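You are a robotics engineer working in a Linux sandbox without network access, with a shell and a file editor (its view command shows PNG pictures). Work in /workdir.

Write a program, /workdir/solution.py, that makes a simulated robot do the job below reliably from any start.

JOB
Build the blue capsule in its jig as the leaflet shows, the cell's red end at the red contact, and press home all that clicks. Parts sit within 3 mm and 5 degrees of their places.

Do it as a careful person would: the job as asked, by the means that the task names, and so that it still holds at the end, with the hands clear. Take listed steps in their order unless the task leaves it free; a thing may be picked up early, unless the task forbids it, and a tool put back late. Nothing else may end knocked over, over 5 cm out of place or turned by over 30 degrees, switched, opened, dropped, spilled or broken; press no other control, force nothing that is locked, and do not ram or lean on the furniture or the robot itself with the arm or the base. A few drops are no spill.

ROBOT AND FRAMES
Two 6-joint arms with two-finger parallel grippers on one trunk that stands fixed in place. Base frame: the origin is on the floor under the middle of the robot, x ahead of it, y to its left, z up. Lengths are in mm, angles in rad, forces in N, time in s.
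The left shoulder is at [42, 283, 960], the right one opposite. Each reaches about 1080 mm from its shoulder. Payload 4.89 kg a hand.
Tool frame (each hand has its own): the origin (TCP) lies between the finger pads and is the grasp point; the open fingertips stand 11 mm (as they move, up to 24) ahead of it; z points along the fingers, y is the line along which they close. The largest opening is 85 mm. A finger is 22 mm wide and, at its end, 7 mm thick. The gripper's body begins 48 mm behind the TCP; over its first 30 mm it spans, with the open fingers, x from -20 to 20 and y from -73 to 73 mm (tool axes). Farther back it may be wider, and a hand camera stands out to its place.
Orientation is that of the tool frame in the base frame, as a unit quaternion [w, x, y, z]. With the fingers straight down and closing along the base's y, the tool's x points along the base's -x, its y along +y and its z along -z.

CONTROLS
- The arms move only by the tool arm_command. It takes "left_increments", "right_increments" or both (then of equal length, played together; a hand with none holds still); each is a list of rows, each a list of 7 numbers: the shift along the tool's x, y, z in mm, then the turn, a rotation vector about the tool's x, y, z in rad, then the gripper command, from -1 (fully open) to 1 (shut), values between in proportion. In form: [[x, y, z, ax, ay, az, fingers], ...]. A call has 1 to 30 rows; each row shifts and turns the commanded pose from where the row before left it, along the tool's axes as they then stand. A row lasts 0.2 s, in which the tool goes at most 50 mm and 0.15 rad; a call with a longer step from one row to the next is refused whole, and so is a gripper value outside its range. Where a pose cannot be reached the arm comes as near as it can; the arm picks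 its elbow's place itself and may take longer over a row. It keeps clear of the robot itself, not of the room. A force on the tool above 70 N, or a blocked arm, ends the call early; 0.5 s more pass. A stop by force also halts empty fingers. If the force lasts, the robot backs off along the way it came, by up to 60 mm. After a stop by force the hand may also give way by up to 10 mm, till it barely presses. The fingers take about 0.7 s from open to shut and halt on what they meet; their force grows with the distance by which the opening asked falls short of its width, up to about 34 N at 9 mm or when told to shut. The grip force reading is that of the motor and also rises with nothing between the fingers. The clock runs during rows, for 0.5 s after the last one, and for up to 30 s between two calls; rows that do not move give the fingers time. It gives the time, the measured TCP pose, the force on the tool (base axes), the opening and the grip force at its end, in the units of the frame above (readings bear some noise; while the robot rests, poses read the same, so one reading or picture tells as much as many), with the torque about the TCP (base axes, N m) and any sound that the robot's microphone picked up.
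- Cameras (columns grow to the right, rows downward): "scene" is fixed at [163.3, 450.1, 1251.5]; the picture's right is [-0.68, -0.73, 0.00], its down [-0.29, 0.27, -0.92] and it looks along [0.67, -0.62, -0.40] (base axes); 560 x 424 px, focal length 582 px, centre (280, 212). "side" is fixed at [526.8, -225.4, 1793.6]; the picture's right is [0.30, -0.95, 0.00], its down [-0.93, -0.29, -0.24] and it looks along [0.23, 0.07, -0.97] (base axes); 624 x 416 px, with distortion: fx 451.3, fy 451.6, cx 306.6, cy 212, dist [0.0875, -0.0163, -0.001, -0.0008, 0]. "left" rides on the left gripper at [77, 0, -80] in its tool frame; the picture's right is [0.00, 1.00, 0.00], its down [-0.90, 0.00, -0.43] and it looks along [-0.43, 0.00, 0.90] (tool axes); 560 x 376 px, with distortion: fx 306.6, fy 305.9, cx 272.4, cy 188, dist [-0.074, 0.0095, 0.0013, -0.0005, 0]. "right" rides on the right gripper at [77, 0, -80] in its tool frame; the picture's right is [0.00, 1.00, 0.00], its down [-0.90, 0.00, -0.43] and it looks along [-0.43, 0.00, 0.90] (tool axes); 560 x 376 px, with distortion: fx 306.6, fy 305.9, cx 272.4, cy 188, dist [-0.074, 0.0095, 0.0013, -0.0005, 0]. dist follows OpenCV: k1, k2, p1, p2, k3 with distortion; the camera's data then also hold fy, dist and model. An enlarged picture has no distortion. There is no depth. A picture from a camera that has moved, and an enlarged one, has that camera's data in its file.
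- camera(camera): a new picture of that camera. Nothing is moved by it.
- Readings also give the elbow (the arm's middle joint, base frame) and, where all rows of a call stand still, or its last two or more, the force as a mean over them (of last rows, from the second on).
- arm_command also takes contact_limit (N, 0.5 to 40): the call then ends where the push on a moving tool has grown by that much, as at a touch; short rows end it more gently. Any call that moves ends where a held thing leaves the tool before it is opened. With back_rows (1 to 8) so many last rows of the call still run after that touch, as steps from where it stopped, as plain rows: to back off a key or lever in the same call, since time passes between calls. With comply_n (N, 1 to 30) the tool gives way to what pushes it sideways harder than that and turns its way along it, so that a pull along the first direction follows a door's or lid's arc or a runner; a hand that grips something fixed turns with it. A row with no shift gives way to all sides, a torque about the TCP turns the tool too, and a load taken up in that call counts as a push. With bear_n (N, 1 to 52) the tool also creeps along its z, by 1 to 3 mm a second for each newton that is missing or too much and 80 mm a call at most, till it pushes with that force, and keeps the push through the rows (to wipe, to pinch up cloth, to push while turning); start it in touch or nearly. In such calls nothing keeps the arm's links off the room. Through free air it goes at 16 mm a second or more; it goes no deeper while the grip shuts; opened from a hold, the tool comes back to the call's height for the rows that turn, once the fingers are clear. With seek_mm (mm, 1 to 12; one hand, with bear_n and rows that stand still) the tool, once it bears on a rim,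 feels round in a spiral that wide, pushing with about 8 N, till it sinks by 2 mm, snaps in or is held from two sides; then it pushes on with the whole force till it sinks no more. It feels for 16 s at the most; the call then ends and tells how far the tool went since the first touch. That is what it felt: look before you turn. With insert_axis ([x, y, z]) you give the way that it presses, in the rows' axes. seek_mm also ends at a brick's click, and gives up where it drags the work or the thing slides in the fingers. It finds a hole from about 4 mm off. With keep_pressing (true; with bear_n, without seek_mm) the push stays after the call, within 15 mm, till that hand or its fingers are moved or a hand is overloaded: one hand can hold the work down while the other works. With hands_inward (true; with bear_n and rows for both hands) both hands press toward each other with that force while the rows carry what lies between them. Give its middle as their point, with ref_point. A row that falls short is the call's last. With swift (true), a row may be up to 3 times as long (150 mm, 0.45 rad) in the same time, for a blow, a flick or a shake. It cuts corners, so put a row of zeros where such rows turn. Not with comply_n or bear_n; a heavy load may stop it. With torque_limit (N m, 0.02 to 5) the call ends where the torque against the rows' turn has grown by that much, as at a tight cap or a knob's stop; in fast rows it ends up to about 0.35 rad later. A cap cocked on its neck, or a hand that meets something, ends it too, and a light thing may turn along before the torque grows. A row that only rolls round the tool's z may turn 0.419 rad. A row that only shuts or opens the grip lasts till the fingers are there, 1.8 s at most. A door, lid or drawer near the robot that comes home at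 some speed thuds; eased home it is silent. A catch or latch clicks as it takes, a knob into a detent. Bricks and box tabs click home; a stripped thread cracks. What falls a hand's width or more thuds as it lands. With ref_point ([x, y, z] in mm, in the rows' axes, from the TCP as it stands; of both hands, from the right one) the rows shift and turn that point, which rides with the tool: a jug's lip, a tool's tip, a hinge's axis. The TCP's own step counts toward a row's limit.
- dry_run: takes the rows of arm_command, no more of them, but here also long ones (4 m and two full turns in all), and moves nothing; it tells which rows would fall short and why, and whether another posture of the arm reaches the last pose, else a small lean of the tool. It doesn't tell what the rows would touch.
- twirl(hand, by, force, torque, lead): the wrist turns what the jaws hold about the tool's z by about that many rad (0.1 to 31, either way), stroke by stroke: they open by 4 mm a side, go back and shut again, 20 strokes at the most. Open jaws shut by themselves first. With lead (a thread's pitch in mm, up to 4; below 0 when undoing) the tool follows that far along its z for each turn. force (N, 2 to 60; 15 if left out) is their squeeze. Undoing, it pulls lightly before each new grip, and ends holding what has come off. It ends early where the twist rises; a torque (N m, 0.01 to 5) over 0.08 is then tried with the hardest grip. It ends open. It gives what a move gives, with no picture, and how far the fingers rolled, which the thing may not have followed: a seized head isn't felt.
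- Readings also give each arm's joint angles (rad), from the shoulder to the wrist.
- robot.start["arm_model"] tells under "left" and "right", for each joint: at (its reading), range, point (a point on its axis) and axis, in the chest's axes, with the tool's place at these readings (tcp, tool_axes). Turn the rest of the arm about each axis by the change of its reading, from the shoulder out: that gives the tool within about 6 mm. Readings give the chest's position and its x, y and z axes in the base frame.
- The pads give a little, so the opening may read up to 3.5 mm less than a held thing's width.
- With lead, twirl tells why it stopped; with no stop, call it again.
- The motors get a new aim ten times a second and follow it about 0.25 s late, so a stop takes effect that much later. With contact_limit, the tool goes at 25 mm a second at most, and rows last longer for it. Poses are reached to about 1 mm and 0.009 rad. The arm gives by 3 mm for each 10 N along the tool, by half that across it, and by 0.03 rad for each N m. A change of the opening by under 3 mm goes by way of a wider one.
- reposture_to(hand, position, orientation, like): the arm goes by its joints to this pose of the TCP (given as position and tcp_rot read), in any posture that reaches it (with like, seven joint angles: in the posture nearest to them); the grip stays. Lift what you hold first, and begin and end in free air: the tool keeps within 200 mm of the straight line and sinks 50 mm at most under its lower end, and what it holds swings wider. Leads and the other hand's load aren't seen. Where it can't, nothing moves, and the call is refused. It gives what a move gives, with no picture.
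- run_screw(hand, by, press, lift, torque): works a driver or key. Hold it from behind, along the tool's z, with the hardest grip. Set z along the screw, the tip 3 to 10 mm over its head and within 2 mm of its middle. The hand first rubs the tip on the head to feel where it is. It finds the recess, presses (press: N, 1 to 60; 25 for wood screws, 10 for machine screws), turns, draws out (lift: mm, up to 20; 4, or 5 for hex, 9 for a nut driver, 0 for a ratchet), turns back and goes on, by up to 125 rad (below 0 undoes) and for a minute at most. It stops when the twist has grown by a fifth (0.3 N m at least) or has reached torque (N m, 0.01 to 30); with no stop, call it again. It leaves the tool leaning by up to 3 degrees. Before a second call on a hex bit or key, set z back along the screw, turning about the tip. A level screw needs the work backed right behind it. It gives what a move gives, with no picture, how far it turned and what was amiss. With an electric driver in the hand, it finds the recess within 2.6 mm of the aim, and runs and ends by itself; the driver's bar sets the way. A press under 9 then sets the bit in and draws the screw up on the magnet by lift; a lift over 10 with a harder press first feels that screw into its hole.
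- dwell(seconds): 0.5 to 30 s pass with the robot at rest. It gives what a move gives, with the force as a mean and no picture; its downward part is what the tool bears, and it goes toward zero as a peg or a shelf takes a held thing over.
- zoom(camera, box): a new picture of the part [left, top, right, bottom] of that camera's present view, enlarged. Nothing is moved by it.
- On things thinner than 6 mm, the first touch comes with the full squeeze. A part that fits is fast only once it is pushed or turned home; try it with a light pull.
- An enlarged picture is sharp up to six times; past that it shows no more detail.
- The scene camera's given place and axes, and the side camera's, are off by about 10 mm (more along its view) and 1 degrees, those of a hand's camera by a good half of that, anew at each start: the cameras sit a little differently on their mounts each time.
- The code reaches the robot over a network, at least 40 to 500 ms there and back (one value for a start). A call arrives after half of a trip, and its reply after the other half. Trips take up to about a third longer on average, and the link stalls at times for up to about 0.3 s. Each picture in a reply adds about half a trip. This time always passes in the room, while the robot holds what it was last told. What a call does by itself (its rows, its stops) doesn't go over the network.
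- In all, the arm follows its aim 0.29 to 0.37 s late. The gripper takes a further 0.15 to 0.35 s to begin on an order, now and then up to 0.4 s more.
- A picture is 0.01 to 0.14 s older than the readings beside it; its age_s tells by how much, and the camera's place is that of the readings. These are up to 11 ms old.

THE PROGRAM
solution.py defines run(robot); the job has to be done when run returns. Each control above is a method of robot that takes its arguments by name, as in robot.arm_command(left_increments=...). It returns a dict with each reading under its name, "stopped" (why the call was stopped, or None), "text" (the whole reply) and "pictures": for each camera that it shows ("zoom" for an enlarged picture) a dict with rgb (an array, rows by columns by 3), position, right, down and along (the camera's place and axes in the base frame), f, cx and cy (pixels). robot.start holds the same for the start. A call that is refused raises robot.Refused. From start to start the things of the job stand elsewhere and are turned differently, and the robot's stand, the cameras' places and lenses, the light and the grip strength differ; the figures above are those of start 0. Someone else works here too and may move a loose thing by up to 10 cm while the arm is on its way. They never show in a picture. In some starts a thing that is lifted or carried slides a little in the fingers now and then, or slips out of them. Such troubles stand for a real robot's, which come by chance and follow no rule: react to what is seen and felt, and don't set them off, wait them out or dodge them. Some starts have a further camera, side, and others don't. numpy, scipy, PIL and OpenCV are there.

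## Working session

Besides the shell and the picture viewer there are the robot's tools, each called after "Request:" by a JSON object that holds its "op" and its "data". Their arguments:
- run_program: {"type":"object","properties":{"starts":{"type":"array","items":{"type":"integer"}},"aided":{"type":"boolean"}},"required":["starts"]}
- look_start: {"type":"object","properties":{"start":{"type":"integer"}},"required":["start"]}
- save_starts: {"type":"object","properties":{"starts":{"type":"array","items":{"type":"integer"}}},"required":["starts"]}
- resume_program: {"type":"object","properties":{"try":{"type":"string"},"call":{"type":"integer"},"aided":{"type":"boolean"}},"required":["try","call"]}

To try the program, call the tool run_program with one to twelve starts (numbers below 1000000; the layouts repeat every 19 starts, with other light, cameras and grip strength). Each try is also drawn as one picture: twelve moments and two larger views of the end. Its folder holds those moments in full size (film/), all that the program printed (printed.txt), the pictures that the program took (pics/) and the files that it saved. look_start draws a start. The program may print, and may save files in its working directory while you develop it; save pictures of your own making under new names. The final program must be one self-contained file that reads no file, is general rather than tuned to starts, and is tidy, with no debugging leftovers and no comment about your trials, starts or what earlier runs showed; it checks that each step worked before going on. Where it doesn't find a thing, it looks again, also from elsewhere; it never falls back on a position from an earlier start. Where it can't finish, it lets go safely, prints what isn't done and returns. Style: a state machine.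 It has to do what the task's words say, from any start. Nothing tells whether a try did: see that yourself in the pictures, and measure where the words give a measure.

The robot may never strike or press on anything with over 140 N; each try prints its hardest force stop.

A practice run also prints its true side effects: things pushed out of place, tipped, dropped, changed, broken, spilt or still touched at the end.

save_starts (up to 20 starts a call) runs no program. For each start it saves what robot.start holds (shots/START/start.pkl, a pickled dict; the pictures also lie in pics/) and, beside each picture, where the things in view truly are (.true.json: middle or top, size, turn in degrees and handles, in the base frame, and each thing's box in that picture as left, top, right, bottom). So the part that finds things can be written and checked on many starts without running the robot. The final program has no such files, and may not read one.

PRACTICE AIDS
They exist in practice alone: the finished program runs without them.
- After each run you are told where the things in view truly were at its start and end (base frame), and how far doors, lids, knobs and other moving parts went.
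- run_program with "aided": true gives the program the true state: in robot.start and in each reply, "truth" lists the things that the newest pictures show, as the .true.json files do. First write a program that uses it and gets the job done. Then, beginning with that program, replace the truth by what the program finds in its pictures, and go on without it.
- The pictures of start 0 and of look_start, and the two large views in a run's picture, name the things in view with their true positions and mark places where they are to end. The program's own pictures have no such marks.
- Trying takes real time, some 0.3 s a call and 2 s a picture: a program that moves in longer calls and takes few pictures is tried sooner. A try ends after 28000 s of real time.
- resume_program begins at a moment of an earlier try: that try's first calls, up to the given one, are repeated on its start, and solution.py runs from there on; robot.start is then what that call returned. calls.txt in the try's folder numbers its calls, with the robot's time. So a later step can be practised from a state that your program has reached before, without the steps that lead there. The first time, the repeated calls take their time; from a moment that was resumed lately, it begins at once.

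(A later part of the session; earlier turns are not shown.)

```bash
cd /workdir && wc -l src/*.py && ls runs | tail -30 && df -h . | tail -1
```

```text
   113 src/10_geometry.py
   165 src/20_shapes.py
   100 src/25_models.py
    64 src/27_gripper.py
   141 src/28_kinds.py
   333 src/30_vision.py
    59 src/35_recognise.py
   174 src/40_arm.py
    66 src/45_bench.py
   119 src/50_hand.py
   195 src/55_scout.py
    99 src/60_grasping.py
   128 src/65_handling.py
    18 src/68_steps.py
   430 src/70_job.py
  2204 total
012_start13
012_start16
012_start4
013_start1
014_start1
015_start1
016_start1
017_start1
018_start1
019_start0
019_start11
019_start13
019_start15
019_start16
019_start2
019_start5
019_start8
020_start100
020_start103
020_start106
020_start108
020_start110
020_start111
020_start112
020_start113
020_start95
020_start98
020_start99
021_start98
022_start98
/dev/vda        252G   11G   71G  14% /
```

```bash
cd /workdir && cat src/70_job.py
```

```text
# ----------------------------------------------------------------------------- the job

MOST_TROUBLES, MOST_SEARCHES, MOST_FERRIES = 10, 8, 8  # in one step
HOVER_HEIGHT = 20.0
ON_SIDE = spin(direction(around(4)) * np.pi / 2)
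NUDGES = np.r_[np.zeros((1, 3)), 0.9 * direction(around(4)), 1.5 * direction(around(4) + np.pi / 4)]


class Job:
    """The state machine. Each state is a method that gives the state to go on with."""

    def __init__(self, robot):
        self.bench = Bench()
        self.hands = self.right, self.left = [Fitter(robot, name, self.bench) for name in ("right", "left")]
        self.right.other, self.left.other = self.left, self.right
        self.overviews = {}
        self.shell = None
        self.scans = 0
        self.built = []  # the parts that are in their places, in the order of the steps
        self.part = self.plan = self.hand = None
        self.begin_step()

    def begin_step(self):
        self.troubles = self.searches = self.ferries = 0
        self.clicked = False
        self.misses = []  # places where the part was expected but not found

    def look_round(self):
        """Finds the table's colour, the leaflet and, roughly, the lower shell in its jig."""
        bench = self.bench
        middle = np.r_[WORK_AREA.mean(0), bench.level] + 55
        for hand in self.hands:
            hand.park()
        for hand in self.hands[::-1]:
            hand.other.park()
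            views = self.overviews[hand] = []
            for eye in np.array([[470, -330, 1200], [470, -130, 1200]]) * hand.mirror:
                camera = pose(eye, axes_from(Z, middle - eye) @ CAMERA_AIMS[0])
                hand.travel(camera @ inverse(CAMERA_MOUNT), FULL_OPENING)
                views.append(hand.look(middle, 620))
            hand.camera.table_colour = table_colour(views, bench.level)
            for view in views:
                view.gauge_exposure()
        self.place_leaflet()
        bench.screen(views, middle, np.inf)
        shells = [recognise(LOWER_SHELL, views, view.on_level(pixel, bench.level + 25), 30, -np.inf)
                  for view in views for pixel in blobs(view, "blue", 4000, 30000, bench.level)]
        for shell in shells:
            shell.grade = min(shell.grade, fitted(JIG, views, shell.at).grade + 0.25)
        if not shells or best_of(shells).grade < 0.35:
            raise Trouble("the jig is not in sight")
        self.shell = best_of(shells)
        return self.calibrate

    def place_leaflet(self):
        points = np.concatenate([stereo_points(*views) for views in self.overviews.values()])
        self.bench.leaflet = leaflet_shape(points, self.bench.level)

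    def calibrate(self):
        """Fits each camera's seat on its hand, and the shell's pose, to views from all round."""
        bench, shell = self.bench, self.shell
        for hand in self.hands:
            bench.things = [shell, Thing(JIG, shell.at)]
            hand.other.park()
            views = []
            for roll, distance in ((0, 210), (1.2, 300), (2.4, 220), (2.4, 400), (0, 280), (-1.2, 220),
                                   (-2.4, 300), (-2.4, 200), (0, 380)):
                hand.go_and_see(shell.middle, [distance, distance + 90], lambda tools, sights: (
                    np.abs(hand.angles(tools)[3] - roll) + sameness(sights, views, shell.middle)))
                views.append(hand.look(shell.middle, 190))
            cameras = [hand.camera]
            at, _ = refine(SHELL_HULL, views, shell.at, (28, 22, 17, 13, 10, 7, 5, 3), cameras=cameras)
            at = best_of(fitted(LOWER_SHELL, views, at @ half_turn, (3, 2, 1, 0.7), cameras=cameras)
                         for half_turn in spin(around(2)[:, None] * Z)).at
            at, support = refine(LOWER_SHELL.shape, views, at, (2, 1, 0.7, 0.5, 0.3, 0.3), cameras=cameras)
            if support < 0.55:
                hand.camera.error = pose()
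                raise Trouble(f"the {hand.name} camera could not be calibrated")
            if hand is self.right:
                shell.at = pose(at[:3, 3], swing(at[:3, 2], Z) @ at[:3, :3])
                bench.level = at[2, 3] + JIG.shape.corners[:, 2].min()
            hand.shift_readings(shell.middle - apply(at, LOWER_SHELL.shape.middle))
        self.place_leaflet()
        return self.survey

    def panoramas(self, area, count):
        """Views from above of overlapping strips of an area; from other places each time."""
        views, half_width = [], min(225, np.ptp(area[:, 1]) / 2)
        for y in np.linspace(area[1, 1] - half_width, area[0, 1] + half_width, count):
            strip = np.c_[area[:, 0], [y - half_width, y + half_width]]
            middle = np.r_[strip.mean(0), self.bench.level + 10]
            hand = self.nearest_hand(middle)
            hand.other.park()
            wanted = direction(2.4 * self.scans, 0.4 * (self.scans > 0))
            hand.go_and_see(middle, [470, 410], lambda tools, sights: (
                2 * angle_between(sights, wanted) - np.abs(tools[:, 0, 1])
                + 3 * sameness(sights, views, middle, 0.4)), CAMERA_AIMS[:1])
            views.append(Panorama(hand, strip, self.bench.level))
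        self.scans += 1
        return views

    def nearest_hand(self, place):
        return min(self.hands, key=lambda hand: length(place - hand.base))

    def survey(self):
        """Finds the loose parts and the blocks all over the table."""
        bench = self.bench
        views = self.panoramas(WORK_AREA, 5)
        bench.things = bench.things[:2] + self.built
        self.take_stock(views)
        bench.extend_table()
        bench.unseen = 42.0
        return self.next_step

    def take_stock(self, views):
        """Adds to the known things those that are lacking and that the views show."""
        kinds = BLOCKS[::-1] + sorted(PARTS, key=lambda kind: -kind.shape.radius)
        while kinds:
            kind = kinds.pop(0)
            wanted = (max(sum(step.kind is kind for step in STEPS), 1)
                      - sum(thing.kind is kind for thing in self.bench.things))
            if wanted > 0:
                barred = self.misses[-2:] if kind is self.step.kind and self.searches % 3 else []
                for thing in sightings(self.bench, views, kind, wanted, barred)[:wanted]:
                    self.bench.things.append(thing)
                    kinds += self.forget_mistaken(thing)
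        log('  stock', '; '.join(f'{t.kind.name} {t.middle.round()} {t.grade:.2f}' for t in self.bench.things[2:] if t not in self.built))

    def forget_mistaken(self, thing):
        """Forgets the loose parts that were thought to lie where this thing is. Gives their kinds."""
        mistaken = [other for other in self.bench.things if other is not thing and other.kind in PARTS
                    and other not in self.built and thing.kind in PARTS and overlap(thing, other)]
        self.bench.things = [other for other in self.bench.things if other not in mistaken]
        return [other.kind for other in mistaken]

    @property
    def step(self):
        return STEPS[len(self.built)]

    @property
    def base(self):
        return next(thing for thing in [self.shell] + self.built if thing.kind is self.step.base)

    @property
    def seat(self):
        return self.base.at @ self.step.seat

    def seated(self, at, height=2.0):
        """Whether the part, at this pose, is in its seat or no higher than this above it."""
        kind = self.step.kind
        shift, _ = kind.offset(at, self.seat)
        tilt = angle_between(at[:3, 2], kind.nearest(self.seat, at)[:3, 2])
        return length(shift[:2]) < 2.2 and -2 < shift[2] < height and tilt < 0.05 + 0.02 * height

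    def next_step(self):
        if len(self.built) == len(STEPS):
            return self.finish
        loose = [thing for thing in self.bench.things if thing.kind is self.step.kind and thing not in self.built]
        if not loose:
            return self.search
        self.part = min(loose, key=lambda thing: thing.middle @ self.base.at[:3, 0])
        return self.locate

    def search(self):
        """Looks for a missing part: round where it should have been, or else all over the table."""
        self.searches += 1
        if self.searches > MOST_SEARCHES:
            return self.give_up
        if not self.misses or self.searches % 2 == 0:
            return self.survey
        middle = np.clip(self.misses[-1][:2], WORK_AREA[0] + 170, WORK_AREA[1] - 170)
        self.take_stock(self.panoramas(middle + [[-190], [190]], 2))
        return self.next_step

    def locate(self, doubt=14):
        """Looks closely at how the part lies."""
        bench, part = self.bench, self.part
        hand, place, radius = self.nearest_hand(part.middle), part.middle, part.kind.shape.radius + doubt
        hand.other.park()
        views = bench.screen(hand.inspect(place, radius), place, radius, but=[part])
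        if (np.abs(apply(inverse(self.shell.at), place))[:2] < SHELL_HULL.corners.max(0)[:2] + doubt).all():
            for view in views:
                view.lights = SHADY
        seen = recognise(part.kind, views, place, doubt, bench.level, bench.terrain(but=[part]))
        log('  located', part.kind.name, pstr(seen.at), seen.grade, 'moved', seen.middle - part.middle)
        shots('loc', views, [(part.kind.shape, seen.at)]); keep('loc', self, views)
        if seen.grade < (0.35 if self.seated(seen.at) else 0.58 - 0.025 * self.searches):
            bench.things.remove(part)
            self.misses.append(place)
            return self.search
        part.at, part.grade = seen.at, seen.grade
        self.forget_mistaken(part)
        if self.seated(part.at):
            return self.press_home if self.step.press_points and not self.clicked else self.tick_off
        return self.choose_grasp

    def choose_grasp(self):
        """Plans to fit the part at once, or first to put it down where and how it is easier to take."""
        part, kind = self.part, self.part.kind
        plan = functools.partial(plan_carry, self.hands, self.bench.terrain(but=[part]))
        starts, seats = part.at @ kind.symmetries, shifted(self.seat, -Z) @ kind.symmetries

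        def ferry(starts, ways_up, grasps, drops=(0,)):
            plans = (plan(starts, shifted(goals, drop * Z), grasps)
                     for goals in self.resting_places(ways_up) for drop in drops)
            return next((each for each in plans if each.hand), NO_PLAN)

        self.plan = plan(starts, seats, kind.grasps)._replace(goal=None)
        at_best = plan(next(self.resting_places(kind.rest), starts), seats, kind.grasps)
        if self.plan.cost >= at_best.cost + 2 + 3 * self.ferries:
            upright = ferry(starts, kind.rest, kind.grasps)
            self.plan = upright if upright.cost < self.plan.cost + 1 else self.plan
        if not self.plan.hand and kind.tilt(part.at) > 1:
            self.plan = ferry(starts, ON_SIDE @ kind.rest, kind.grasps + kind.odd_grasps, (0, 5, 10, 15))
        if not self.plan.hand:
            self.plan = ferry(starts[:1], pose(axes=part.at[:3, :3]), list(kind.rough_grasps(part.at)))
        if not self.plan.hand or self.ferries > MOST_FERRIES:
            self.bench.things.remove(part)
            raise Trouble(f"there is no way to take the {kind.name}")
        log('  plan', self.plan.cost, 'best', at_best.cost, self.plan.hand.name, 'w', self.plan.width, 'tilt', np.degrees(angle_between(self.plan.pick[:3,2],-Z)), 'tip', apply(inverse(part.at)@self.plan.pick, Z*tip_length(self.plan.width)), '' if self.plan.goal is None else 'FERRY '+pstr(self.plan.goal))
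        return self.pick

    def resting_places(self, ways_up):
        """Where the part may be put down; elsewhere once that has been done a few times."""
        first = self.ferries // 3 % 3
        return itertools.islice(resting_places(self.bench, self.hands, self.part, ways_up), first, first + 3)

    def pick(self):
        """Goes over the part, makes sure that it is still there, and takes it."""
        part, plan = self.part, self.plan
        hand = self.hand = plan.hand
        hand.other.park()
        hand.travel(shifted(plan.pick, hand.clear_of(part, plan.pick)), plan.width + PICK_PLAY)
        radius = part.kind.shape.radius
        view, = self.bench.screen([hand.look(part.middle, 2 * radius + 25, SHADY)], part.middle, radius, [part])
        support = anchor(view, part.kind.shape, part.at)
        log('  hover support', support)
        if support < 0.35:
            raise Trouble(f"the {part.kind.name} is no longer where it was")
        hand.take(part, plan)
        log('  took', hand.opening, plan.width)
        if plan.goal is not None:
            return self.set_down
        return self.begin_fitting

    def begin_fitting(self):
        return self.find_legs if self.part.kind is BEEPER else self.carry

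    def set_down(self):
        hand, goal = self.hand, self.plan.goal
        hand.other.park()
        hand.travel(hand.tool_for(shifted(goal, 12 * Z)))
        self.ferries += 1
        if hand.lower(goal, 3, 1.5) > 6:
            raise Trouble(f"something is in the way under the {self.part.kind.name}")
        hand.release(PICK_PLAY)
        return self.locate

    def put_aside(self):
        """Puts down a part that can't be fitted as it is held."""
        hand, kind = self.hand, self.part.kind
        for ways_up in (kind.rest, ON_SIDE @ kind.rest, pose(axes=hand.load_at[:3, :3])):
            for goals in self.resting_places(ways_up):
                goal = hand.handiest(goals)
                if goal is not None:
                    self.plan = self.plan._replace(goal=goal)
                    return self.set_down
        raise Trouble(f"there is no place to put down the {kind.name}")

    def find_legs(self):
        """The beeper's legs hide under it, so it is turned round before the other camera."""
        hand, shape = self.hand, BEEPER.shape
        place = np.array([720, -60, self.bench.level + 150]) * hand.mirror
        rolls = np.clip(hand.angles(hand.aim)[3], -1, 1) + np.array([-0.8, 0, 0.8])
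        spins, brightness = spin(around(120)[:, None] * Z / 2), []
        for roll in rolls:
            hand.travel(hand.compose(place, *np.array([-0.2, 0.9, roll])))
            middle = apply(hand.load_at, shape.middle)
            if not brightness or not hand.other.faces(middle):
                hand.other.go_and_see(middle, [230, 300, 380], lambda tools, sights: (
                    3 * np.abs(angle_between(sights, hand.load_at[:3, 2]) - 2.2)))
            views = [each.look(middle, 45) for each in (hand, hand.other)]
            hand.gauge_load(views)
            anchor(views[1], shape, hand.load_at)
            roots = views[1].pixels(apply(hand.load_at @ spins, LEG_ROOTS))
            brightness.append(views[1].tones(views[1].colours(roots))[..., 0].mean(1))
            log('    legs', ndimage.gaussian_filter1d(brightness[-1], 4, mode="wrap").argmax()*1.5, brightness[-1][::6].round(1)); keep('legs', self, views)
        brightness = ndimage.gaussian_filter1d(np.mean(brightness, 0), 4, mode="wrap")
        log('    legs', brightness.argmax()*1.5, np.ptp(brightness)); shots('legs', views, [(BEEPER.shape, hand.load_at @ spins[brightness.argmax()])])
        if np.ptp(brightness) < 0.3:
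            raise Trouble("the beeper's legs are not in sight")
        hand.load.at = hand.load.at @ spins[brightness.argmax()]
        return self.carry

    def hover(self):
        """The tool pose that holds the part a little above its seat, turned the handiest way."""
        hand, kind = self.hand, self.part.kind
        goal = hand.handiest(np.r_[[kind.nearest(self.seat, hand.load_at)], self.seat @ kind.symmetries])
        return None if goal is None else hand.tool_for(shifted(goal, (self.step.depth + HOVER_HEIGHT) * Z))

    def carry(self):
        """Brings the part over its seat, and the other hand's camera beside it."""
        hand, shape, hover = self.hand, self.part.kind.shape, self.hover()
        if hover is None:
            return self.put_aside
        hand.other.park()
        hand.travel(hover)
        distance, askew = max(210, 2.4 * shape.radius), 0.7 if shape.radius > 30 else 0.15
        hand.other.go_and_see(
            apply(hand.load_at, shape.middle) - 8 * Z, [distance, distance + 70, distance + 160],
            lambda tools, sights: (2 * np.abs(angle_between(sights, Z) - 1.1)
                                   + 3 * (np.abs(sights @ hand.at[:3, 1]) - askew) ** 2))
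        return self.align

    def align(self):
        """Measures with both cameras how the part is held against its base, and sets it right."""
        hand, base, shape = self.hand, self.base, self.part.kind.shape
        for _ in range(3):
            middle = apply(hand.load_at, shape.middle)
            views = [each.look(middle - 10 * Z, 1.6 * shape.radius + 55, SHADY) for each in (hand, hand.other)]
            keep('hand', self, views)
            for view in self.bench.screen(views, middle, 60, but=[base]):
                view.screens = np.r_[view.screens, apply(hand.load_at, shape.triangles)]
            if base.kind is BOARD:
                at, s = refine(BOARD.shape, views, base.at, (1.5, 1, 0.7, 0.4), (0.5, 0.5, 0.1, 0.002, 0.002, 0.02))
                log('    board', s, BOARD.offset(at, base.at))
                base.at = at
            for view in views:
                c0=view.centre.copy()
                s=anchor(view, base.kind.shape, base.at)
                log('    anchor', s, (view.centre-c0)/view.focal*length(view.eye-middle))
            hand.gauge_load(self.bench.screen(views, middle, shape.radius))
            shots('hand', views, [(shape, hand.load_at), (base.kind.shape, base.at)])
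            hover = self.hover()
            if hover is None:
                return self.put_aside
            change = inverse(hand.aim) @ hover
            shift, twist = length(change[:3, 3]), length(rotvec(change[:3, :3]))
            if twist > 0.2:
                return self.carry
            hand.move(hover, step=10)
            if shift < 3 and twist < 0.06:
                return self.insert
        raise Trouble(f"the {self.part.kind.name} does not lie still in the fingers")

    def insert(self):
        """Feels the part into its guides with a light touch, and only then pushes it home."""
        hand, step = self.hand, self.step
        goal = step.kind.nearest(self.seat, hand.load_at)
        clicks = hand.clicks
        for nudge in NUDGES:
            if nudge.any():
                hand.move(hand.tool_for(shifted(goal, nudge + (step.depth + 7) * Z)), step=2)
            if not hand.approach(hand.tool_for(goal)[:3, 3] + nudge + (step.depth + 1.5) * Z, 4):
                raise Trouble(f"the {step.kind.name} met something over its seat")
            if hand.creep(goal[2, 3] + step.depth - 1.8, step.touch):
                break
        else:
            raise Trouble(f"the {step.kind.name} does not enter its guides")
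        height = hand.lower(goal, step.touch, 1 + step.depth / 25)
        for force in (0.6 * step.force, step.force):
            if height > 0.9 or step.press_points and hand.clicks == clicks:
                height = hand.lower(goal, force, 1 + height / 25)
        if height > (2.5 if step.press_points else 1.5):
            raise Trouble(f"the {step.kind.name} sticks {height:.0f} mm above its seat")
        self.clicked = hand.clicks > clicks
        hand.release()
        return self.tick_off if self.clicked else self.press_home if step.press_points else self.check

    def press_home(self):
        part = self.part
        for along in self.step.press_points:
            point = part.middle + along * self.shell.at[:3, 0]
            point[2] = self.bench.terrain().heights(point, 4)
            self.hand.press(point, self.step.force + 6)
        self.clicked = True
        return self.check

    def check(self):
        """Sees from both cameras whether the part sits in its seat."""
        part, radius = self.part, self.part.kind.shape.radius
        views = [hand.look(part.middle, 1.6 * radius + 45, SHADY) for hand in self.hands if hand.faces(part.middle)]
        seen = fitted(part.kind, self.bench.screen(views, part.middle, radius, but=[part]), part.at, (3, 2, 1.2, 0.7, 0.4))
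        log('  seated?', seen.grade, part.kind.offset(seen.at, self.seat), self.seated(seen.at))
        shots('seat', views, [(part.kind.shape, seen.at)]); keep('seat', self, views)
        if seen.grade < 0.3 or not self.seated(seen.at):
            raise Trouble(f"the {part.kind.name} is not seen in its seat")
        part.at = seen.at
        return self.tick_off

    def tick_off(self):
        if self.part.kind is not BOARD:
            self.part.at = self.seat
        self.part.grade = 1.0
        self.built.append(self.part)
        self.begin_step()
        return self.next_step

    def recover(self):
        """Gets the hands clear after a trouble, and takes up the step from what is then the case."""
        for hand in self.hands:
            hand.back_off()
            if hand.load and not hand.holds():
                part, hand.load.at, hand.load = hand.load, hand.load_at, None
                part.at = shifted(part.at, (self.bench.terrain().heights(part.middle, 0) + 8 - part.middle[2]) * Z)
                self.bench.things.append(part)
                return self.look_under
            if hand.load:
                return self.begin_fitting if self.troubles % 3 and self.plan.goal is None else self.put_aside
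        return self.next_step

    def look_under(self):
        """Looks for a part that has fallen, under where the hand was."""
        return self.locate(doubt=35)

    def give_up(self):
        print("Not done:", ", ".join(step.kind.name for step in STEPS[len(self.built):]))
        return self.finish

    def finish(self):
        for hand in self.hands:
            hand.park()

    def after_trouble(self, state, trouble):
        print(f"{state.__name__}: {trouble}")
        log('TROUBLE', trouble)
        self.troubles += 1
        if self.troubles > MOST_TROUBLES:
            return None if state in (self.give_up, self.finish) else self.give_up
        return self.look_round if state in (self.look_round, self.calibrate) else self.recover
```

```bash
cd /workdir && cat src/10_geometry.py src/20_shapes.py src/25_models.py
```

```text
"""Builds the blue capsule in its jig, step by step as the leaflet shows.

Every thing is known by a small solid model, which is fitted to the edges and colours in
the pictures of the hand cameras. Lengths are in mm, poses are 4 x 4 matrices.
"""
import collections
import functools
import itertools
import re

import cv2
import numpy as np
from scipy import ndimage
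from scipy.spatial import cKDTree
from scipy.spatial.transform import Rotation

# ---------------------------------------------------------------------------- geometry

X, Y, Z = np.eye(3)


def unit(v):
    v = np.asarray(v, float)
    return v / np.maximum(np.linalg.norm(v, axis=-1, keepdims=True), 1e-9)


def length(v):
    return np.linalg.norm(v, axis=-1)


def dot(a, b):
    return np.einsum("...i,...i->...", a, b)


def wrap(angle):
    return (angle + np.pi) % (2 * np.pi) - np.pi


def turn(vector):
    return Rotation.from_rotvec(np.reshape(vector, (-1, 3))).as_matrix().reshape(np.shape(vector) + (3,))


def rotvec(matrix):
    return Rotation.from_matrix(matrix).as_rotvec()


def pose(position=(0, 0, 0), axes=np.eye(3)):
    position, axes = np.asarray(position, float), np.asarray(axes, float)
    result = np.zeros(np.broadcast_shapes(position.shape[:-1], axes.shape[:-2]) + (4, 4))
    result[..., :3, :3], result[..., :3, 3], result[..., 3, 3] = axes, position, 1
    return result


def spin(rotation_vector):
    return pose(axes=turn(rotation_vector))


def inverse(at):
    return np.linalg.inv(at)


def apply(at, points):
    """Points carried by a pose; a stack of poses gives a set of points for each."""
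    origin = at[..., None, :3, 3] if np.ndim(points) > 1 else at[..., :3, 3]
    return points @ np.swapaxes(at[..., :3, :3], -1, -2) + origin


def shifted(at, shift):
    return pose(at[..., :3, 3] + shift, at[..., :3, :3])


def angle_between(a, b):
    return np.arccos(np.clip(dot(unit(a), unit(b)), -1, 1))


def swing(a, b):
    """The shortest turn that takes direction a to direction b."""
    axis = np.cross(a, b)
    if length(axis) < 1e-6:
        axis = np.cross(a, X if abs(unit(a)[0]) < 0.9 else Y)
    return turn(unit(axis) * angle_between(a, b))


def direction(azimuth, slant=np.pi / 2):
    """The unit vector at this azimuth and this angle from straight up."""
    azimuth, slant = np.broadcast_arrays(azimuth, slant)
    return np.stack([np.cos(azimuth) * np.sin(slant), np.sin(azimuth) * np.sin(slant),
                     np.cos(slant)], -1)


def azimuth_of(v):
    return np.arctan2(v[..., 1], v[..., 0])


def axes_from(y, z):
    """Axes with this z, and with y as near to the given one as can be."""
    y, z = np.broadcast_arrays(y, unit(z))
    x = unit(np.cross(y, z))
    return np.stack([x, np.cross(z, x), z], -1)


def grid(*values):
    """All combinations of the values, as one flat array for each."""
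    return [column.ravel() for column in np.meshgrid(*values, indexing="ij")]


def around(count):
    return np.arange(count) * 2 * np.pi / count


def all_directions(count):
    """Directions spread evenly over the sphere, from straight up to straight down."""
    return direction(np.arange(count) * np.pi * (3 - np.sqrt(5)), np.arccos(np.linspace(1, -1, count)))
# ------------------------------------------------------------------------ solid models

# A tone is a colour against the table's: log brightness, log red/green, log blue/green.
# Each paint has its tone in shade, its tone in glare, and the spread round the line between them.
PAINTS = {
    "any": ((0, 0, 0), (1, 0, 0), (99, 99, 99)),
    "table": ((-0.05, 0, 0), (0.05, 0, 0), (0.09, 0.015, 0.02)),
    "blue": ((-1.1, -0.2, 0.78), (-0.5, -0.12, 0.52), (0.35, 0.07, 0.12)),
    "green": ((-0.85, -0.52, -0.27), (-0.35, -0.26, -0.1), (0.25, 0.065, 0.1)),
    "red": ((-0.85, 0.75, -0.03), (-0.25, 0.42, 0.03), (0.25, 0.105, 0.08)),
    "orange": ((-0.75, 0.5, -0.56), (-0.25, 0.36, -0.42), (0.22, 0.07, 0.09)),
    "brass": ((-0.85, 0.05, -0.35), (0.3, 0.025, -0.27), (0.2, 0.035, 0.075)),
    "black": ((-2.1, -0.01, 0), (-1.05, -0.01, 0.04), (0.14, 0.035, 0.06)),
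    "gloss black": ((-2.1, -0.01, 0), (-0.7, -0.02, 0.08), (0.14, 0.035, 0.06)),
    "grey": ((-0.85, -0.02, 0), (-0.3, -0.03, 0.05), (0.085, 0.018, 0.035)),
    "slate": ((-1.1, -0.04, 0.08), (-0.58, -0.05, 0.1), (0.12, 0.03, 0.05)),
    "white": ((-0.45, -0.01, 0), (0.15, -0.02, 0.08), (0.15, 0.035, 0.05)),
    "steel": ((-0.5, -0.03, 0), (0.2, -0.02, 0.05), (0.18, 0.06, 0.1)),
}
SHADES, GLARES, SPREADS = np.array(list(PAINTS.values()), np.float32).transpose(1, 0, 2)
PAINT = {name: index for index, name in enumerate(PAINTS)}
SIGHT_LINES = all_directions(200)


def outline(half_x, half_y, radius):
    """The corners of a rounded rectangle, a circle or a rectangle, counterclockwise."""
    if half_x == half_y == radius:
        return direction(around(32))[:, :2] * radius * 1.003
    steps = np.linspace(0, np.pi / 2, 9) if radius else np.zeros(1)
    corners = np.array([[1, 1], [-1, 1], [-1, -1], [1, -1]]) * [half_x - radius, half_y - radius]
    return np.concatenate([corner + radius * direction(steps + index * np.pi / 2)[:, :2]
                           for index, corner in enumerate(corners)])


def loft(paint, rings, at=pose(), closed=True):
    """Painted faces over rings (z, half x, half y, corner radius[, paint from here on])."""
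    loops, faces = [], []
    for z, half_x, half_y, radius, *next_paint in rings:
        corners = outline(half_x, half_y, radius)
        loops.append(apply(at, np.c_[corners, np.full(len(corners), z)]))
        if len(loops) > 1:
            low, high = loops[-2:]
            faces += [(np.array([low[i - 1], low[i], high[i], high[i - 1]]), paint)
                      for i in range(len(low))]
        elif closed:
            faces.append((loops[0][::-1], paint))
        paint = next_paint[0] if next_paint else paint
    return faces + [(loops[-1], paint)] * closed


def lathe(paint, profile, x=0.0, y=0.0, closed=True):
    """A turned piece with a profile of (z, radius[, paint from here on])."""
    return loft(paint, [(z, r, r, r, *rest) for z, r, *rest in profile], pose([x, y, 0]), closed)


def box(paint, x, y, half_x, half_y, bottom, top):
    return loft(paint, [(z, half_x, half_y, 0) for z in (bottom, top)], pose([x, y, 0]))


def patch(paint, x, y, z, half_x, half_y=None, down=False):
    """A flat mark on a level face: a disc, or a rectangle where half_y is given."""
    corners = outline(half_x, half_y, 0) if half_y else outline(half_x, half_x, half_x)
    corners = np.c_[corners + [x, y], np.full(len(corners), z + (-0.02 if down else 0.02))]
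    return [(corners[::-1] if down else corners, paint)]


def hidden(points, triangles, slack=0.3):
    """Which points lie behind a triangle, as seen from the origin."""
    a, b, c = triangles.transpose(1, 0, 2)
    volume = dot(a, np.cross(b, c))
    facing = volume < -1e-3
    if not facing.any() or not len(points):
        return np.zeros(len(points), bool)
    a, b, c, volume = a[facing], b[facing], c[facing], volume[facing, None]
    u, v, w = (points @ (np.cross(p, q) / volume).T for p, q in ((b, c), (c, a), (a, b)))
    behind = u + v + w > 1 + slack / length(points)[:, None]
    return (behind & (u > 0) & (v > 0) & (w > 0)).any(1)


def thinned(items, most):
    return items[np.linspace(0, len(items) - 1, most).astype(int)] if len(items) > most else items


def triangles_of(faces):
    return np.array([corners[[0, i, i + 1]] for corners, _ in faces for i in range(1, len(corners) - 1)])


class Shape:
    """Painted faces, with points sampled along their edges and over their surface."""

    def __init__(self, faces, spacing=1.0):
        sides = {}
        for corners, paint in faces:
            normal = unit(np.cross(corners, np.roll(corners, -1, 0)).sum(0))
            for a, b in zip(corners, np.roll(corners, -1, 0)):
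                sides[tuple(a), tuple(b)] = normal, PAINT[paint]
        self.triangles = triangles_of(faces)
        self.triangle_paints = np.array([PAINT[paint] for corners, paint in faces for _ in corners[2:]])
        self.corners = np.unique(self.triangles.reshape(-1, 3), axis=0)
        self.middle = (self.corners.min(0) + self.corners.max(0)) / 2
        self.radius = length(self.corners - self.middle).max()
        self.sample_edges(sides, spacing)
        self.points, self.normals, self.paints = self.sample_surface(1500, favour_marks=0.4)
        self.probes = np.r_[self.points[:300], thinned(self.edge_points, 300)]

    def sample_edges(self, sides, spacing):
        rows, done, travelled = [], set(), 0.0
        for (a, b), left in sides.items():
            if (b, a) in done:
                continue
            done.add((a, b))
            right = sides.get((b, a), (-left[0], PAINT["any"]))
            a, run = np.array(a), np.subtract(b, a)
            size, tangent = length(run), unit(run)
            count = int((travelled + size) / spacing) - int(travelled / spacing)
            travelled += size
            rows += [(a + run * (i + 0.5) / count, tangent, (left[0], right[0]), (left[1], right[1]))
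                     for i in range(count)]
        self.edge_points, self.tangents, self.edge_normals, self.edge_paints = map(np.array, zip(*rows))
        self.painted = self.edge_paints[:, 0] != self.edge_paints[:, 1]
        self.sharp = dot(self.edge_normals[:, 0], self.edge_normals[:, 1]) < 0.8

    def sample_surface(self, count, favour_marks=0.0):
        """Random points with their normals and paints; rare paints may get more than their share."""
        random = np.random.default_rng(0)
        a, b, c = self.triangles.transpose(1, 0, 2)
        normals = np.cross(b - a, c - a)
        areas = length(normals)
        odds = areas / np.bincount(self.triangle_paints, areas)[self.triangle_paints] ** favour_marks
        chosen = random.choice(len(odds), count or int(areas.sum()), p=odds / odds.sum())
        points = np.einsum("nk,nki->ni", random.dirichlet(np.ones(3), len(chosen)), self.triangles[chosen])
        return points, unit(normals)[chosen], self.triangle_paints[chosen]

    def cloud(self):
        """About two points for each square mm."""
        return np.concatenate([self.sample_surface(None)[0], self.edge_points], dtype=np.float32)

    def edges_from(self, eye, most):
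        """The edge samples seen from this place, which of their two faces show, and their weights."""
        shown = dot(self.edge_normals, (eye - self.edge_points)[:, None]) > 0
        wanted = (shown[:, 0] != shown[:, 1]) | (shown[:, 0] & (self.sharp | self.painted))
        index = thinned(np.flatnonzero(wanted), 2 * most)
        lifted = self.edge_points[index] + 0.03 * self.edge_normals[index].sum(1)
        index = thinned(index[~hidden(lifted - eye, self.triangles - eye)], most)
        return index, shown[index], np.where(shown[index].all(1) & ~self.painted[index], 0.3, 1.0)

    def surface_from(self, eye, most):
        """The surface samples seen from this place, evenly spread over the picture."""
        facing = dot(self.normals, unit(eye - self.points))
        index = np.flatnonzero(facing > 0.1 + 0.9 * (np.arange(len(facing)) * 0.618 % 1))[:2 * most]
        return index[~hidden(self.points[index] - eye, self.triangles - eye, 0.005)][:most]

    def sketches(self):
        """For each of the sight lines, a few of the edge and surface samples that it shows."""
        rows = []
        for eye in self.middle + SIGHT_LINES * (300 + 2 * self.radius):
            index, _, weight = self.edges_from(eye, 48)
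            index, weight = np.resize(index, 48), np.resize(weight, 48)
            surface = np.resize(self.surface_from(eye, 32), 32)
            rows.append((np.r_[self.edge_points[index], self.points[surface]].T, self.tangents[index].T,
                         weight / weight.sum(), self.paints[surface]))
        *numbers, paints = map(np.array, zip(*rows))
        return *(array.astype(np.float32) for array in numbers), paints
# -------------------------------------------------------------------- the things of the job
# Each model stands upright on its origin. The lower shell's x runs toward its red contact.

POST_X, PILLAR_XS, PILLAR_Y = 74.2, (-52.1, 4.0), 15.45
SENSOR_X, CARTRIDGE_X = 28.6, 52.1
FLOOR_Z, RIM_Z, PILLAR_Z = 2.9, 26.0, 27.0
RADIO_SOCKET, BEEPER_SOCKET, SOCKET_Z = (2.0, 0.0), (26.0, 2.0), 8.0
LEG_ROOTS = np.stack(grid([-3, 3], [0], np.linspace(3.6, 5.4, 5)), -1)


def capsule_rings(profile):
    return [(z, 100 - inset, 28.75 - inset, 23.75 - inset) for z, inset in profile]


LOWER_WALL = [(0, 8), (1.1, 4), (4, 1.1), (8, 0), (RIM_Z, 0)]


def lower_shell_faces():
    faces = loft("blue", capsule_rings(LOWER_WALL + [(RIM_Z, 2), (8, 2), (5.1, 3), (3, 5.1), (FLOOR_Z, 8)]))
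    for side in (-1, 1):
        faces += lathe("blue", [(FLOOR_Z, 5.5), (46.6, 5.5), (47, 5.1), (47, 3.9), (45.8, 2.76), (35, 2.76)],
                       side * POST_X)
        faces += box("blue", side * 96.6, 0, 1, 4.5, 18, 31.4)
        for x in (-66.5, 66.5):
            faces += box("blue", x, side * 25.3, 4.5, 1, 18, 31.4)
        for x in PILLAR_XS:
            faces += lathe("blue", [(FLOOR_Z, 2.95), (PILLAR_Z, 2.95)], x, side * PILLAR_Y)
            faces += box("blue", x, side * 10.9, 3, 1.47, FLOOR_Z, 19)
    for x in PILLAR_XS:
        faces += lathe("blue", [(PILLAR_Z, 1.56), (30.7, 1.56), (32.5, 0.6)], x, -PILLAR_Y)
        faces += box("blue", x, 0, 3, 9.4, FLOOR_Z, 6)
    for x, bore in ((SENSOR_X, 11.42), (CARTRIDGE_X, 7.43)):
        faces += lathe("blue", [(FLOOR_Z, bore + 1.6), (13.8, bore + 1.6), (13.8, bore + 0.8), (13, bore),
                                (FLOOR_Z, bore)], x, closed=False)
    return (faces + box("red", 10.15, 0, 1.31, 5, FLOOR_Z, 20.2) + box("red", 10.88, 0, 0.58, 5, 20.21, 24)
            + box("steel", -58.98, 0, 0.58, 5, FLOOR_Z, 24))


def jig_faces():
    faces = box("steel", 0, 0, 124, 54, -8, 0)
    for end in (-1, 1):
        faces += box("white", end * 104.2, 0, 3.9, 12, 0, 17)
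        for side in (-1, 1):
            faces += box("white", end * 62, side * 33.2, 11, 3.9, 0, 17)
            faces += lathe("steel", [(0, 4.5), (3, 3)], end * 116, side * 46)
    return faces


def upper_shell_faces():
    fillet = [(16 + 10 * np.sin(a), 10 - 10 * np.cos(a)) for a in np.linspace(0, np.pi / 2, 5)]
    faces = loft("blue", capsule_rings([(20, 4), (16, 2), (0, 2), (0, 0)] + fillet))
    for x, radius in ((-POST_X, 3.05), (0, 6.4), (POST_X, 3.05)):
        faces += patch("any", x, 0, 26, radius)
    return faces


def board_faces():
    return (box("green", 0, 0, 37, 20, 0, 1.5) + box("steel", -23.06, 0, 9.65, 8.7, 1.5, 13.7)
            + patch("any", -29.1, -PILLAR_Y, 1.5, 1.86) + patch("any", 27.0, -PILLAR_Y, 1.5, 1.86)
            + box("white", *RADIO_SOCKET, 9.84, 6.75, 1.5, SOCKET_Z)
            + box("white", *BEEPER_SOCKET, 6.82, 6.82, 1.5, SOCKET_Z))


def radio_faces():
    blade = [(0, 0.7, 0.2, 0), (1.4, 2, 0.58, 0), (5.9, 2, 0.58, 0)]
    return (box("red", 0, 0, 9.8, 7.3, 5.9, 16.45) + patch("white", 0, -5.2, 16.45, 8, 0.93)
            + loft("steel", blade, pose([5, 0, 0])) + loft("steel", blade, pose([-5, 0, 0], turn(Z * np.pi / 2))))


def beeper_faces():
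    leg = [(0, 0.3), (1.5, 0.76), (5.8, 0.76)]
    return (lathe("black", [(5.8, 6.67), (6.1, 6.97), (15, 6.97), (15.6, 6.37)])
            + patch("steel", 0, 0, 15.6, 1.27) + lathe("steel", leg, -3) + lathe("steel", leg, 3))


def cell_faces():
    return (lathe("green", [(0, 8.35), (0.6, 8.95), (53.4, 8.95, "red"), (64.2, 8.95, "green"), (64.8, 8.35)])
            + patch("steel", 0, 0, 64.8, 4))


def sensor_faces():
    return lathe("brass", [(0, 9.95), (1, 10.95), (33, 10.95), (34, 9.95)]) + patch("gloss black", 0, 0, 34, 7.05)


def cartridge_faces():
    return lathe("white", [(0, 6), (1, 7), (12, 7, "orange"), (24, 7, "white"), (35, 7), (36, 6)])


def buffer_faces():
    return lathe("black", [(34.5, 5.9), (1.5, 5.9), (0, 7.4), (0, 11.1), (0.4, 11.5), (35.6, 11.5),
                           (36, 11.1), (36, 7.4), (34.5, 5.9)], closed=False)


def pin_faces():
    return lathe("grey", [(0, 1.5), (1.2, 2.46), (13.7, 2.46), (13.7, 6.4), (14.25, 6.96), (21.3, 6.96), (22.3, 6)])


def bung_faces():
    return lathe("black", [(0, 4.75), (1.3, 5.85), (5.57, 5.85), (5.57, 8.3), (6.75, 9.47), (13.37, 9.47),
                           (14.57, 8.27)])
```

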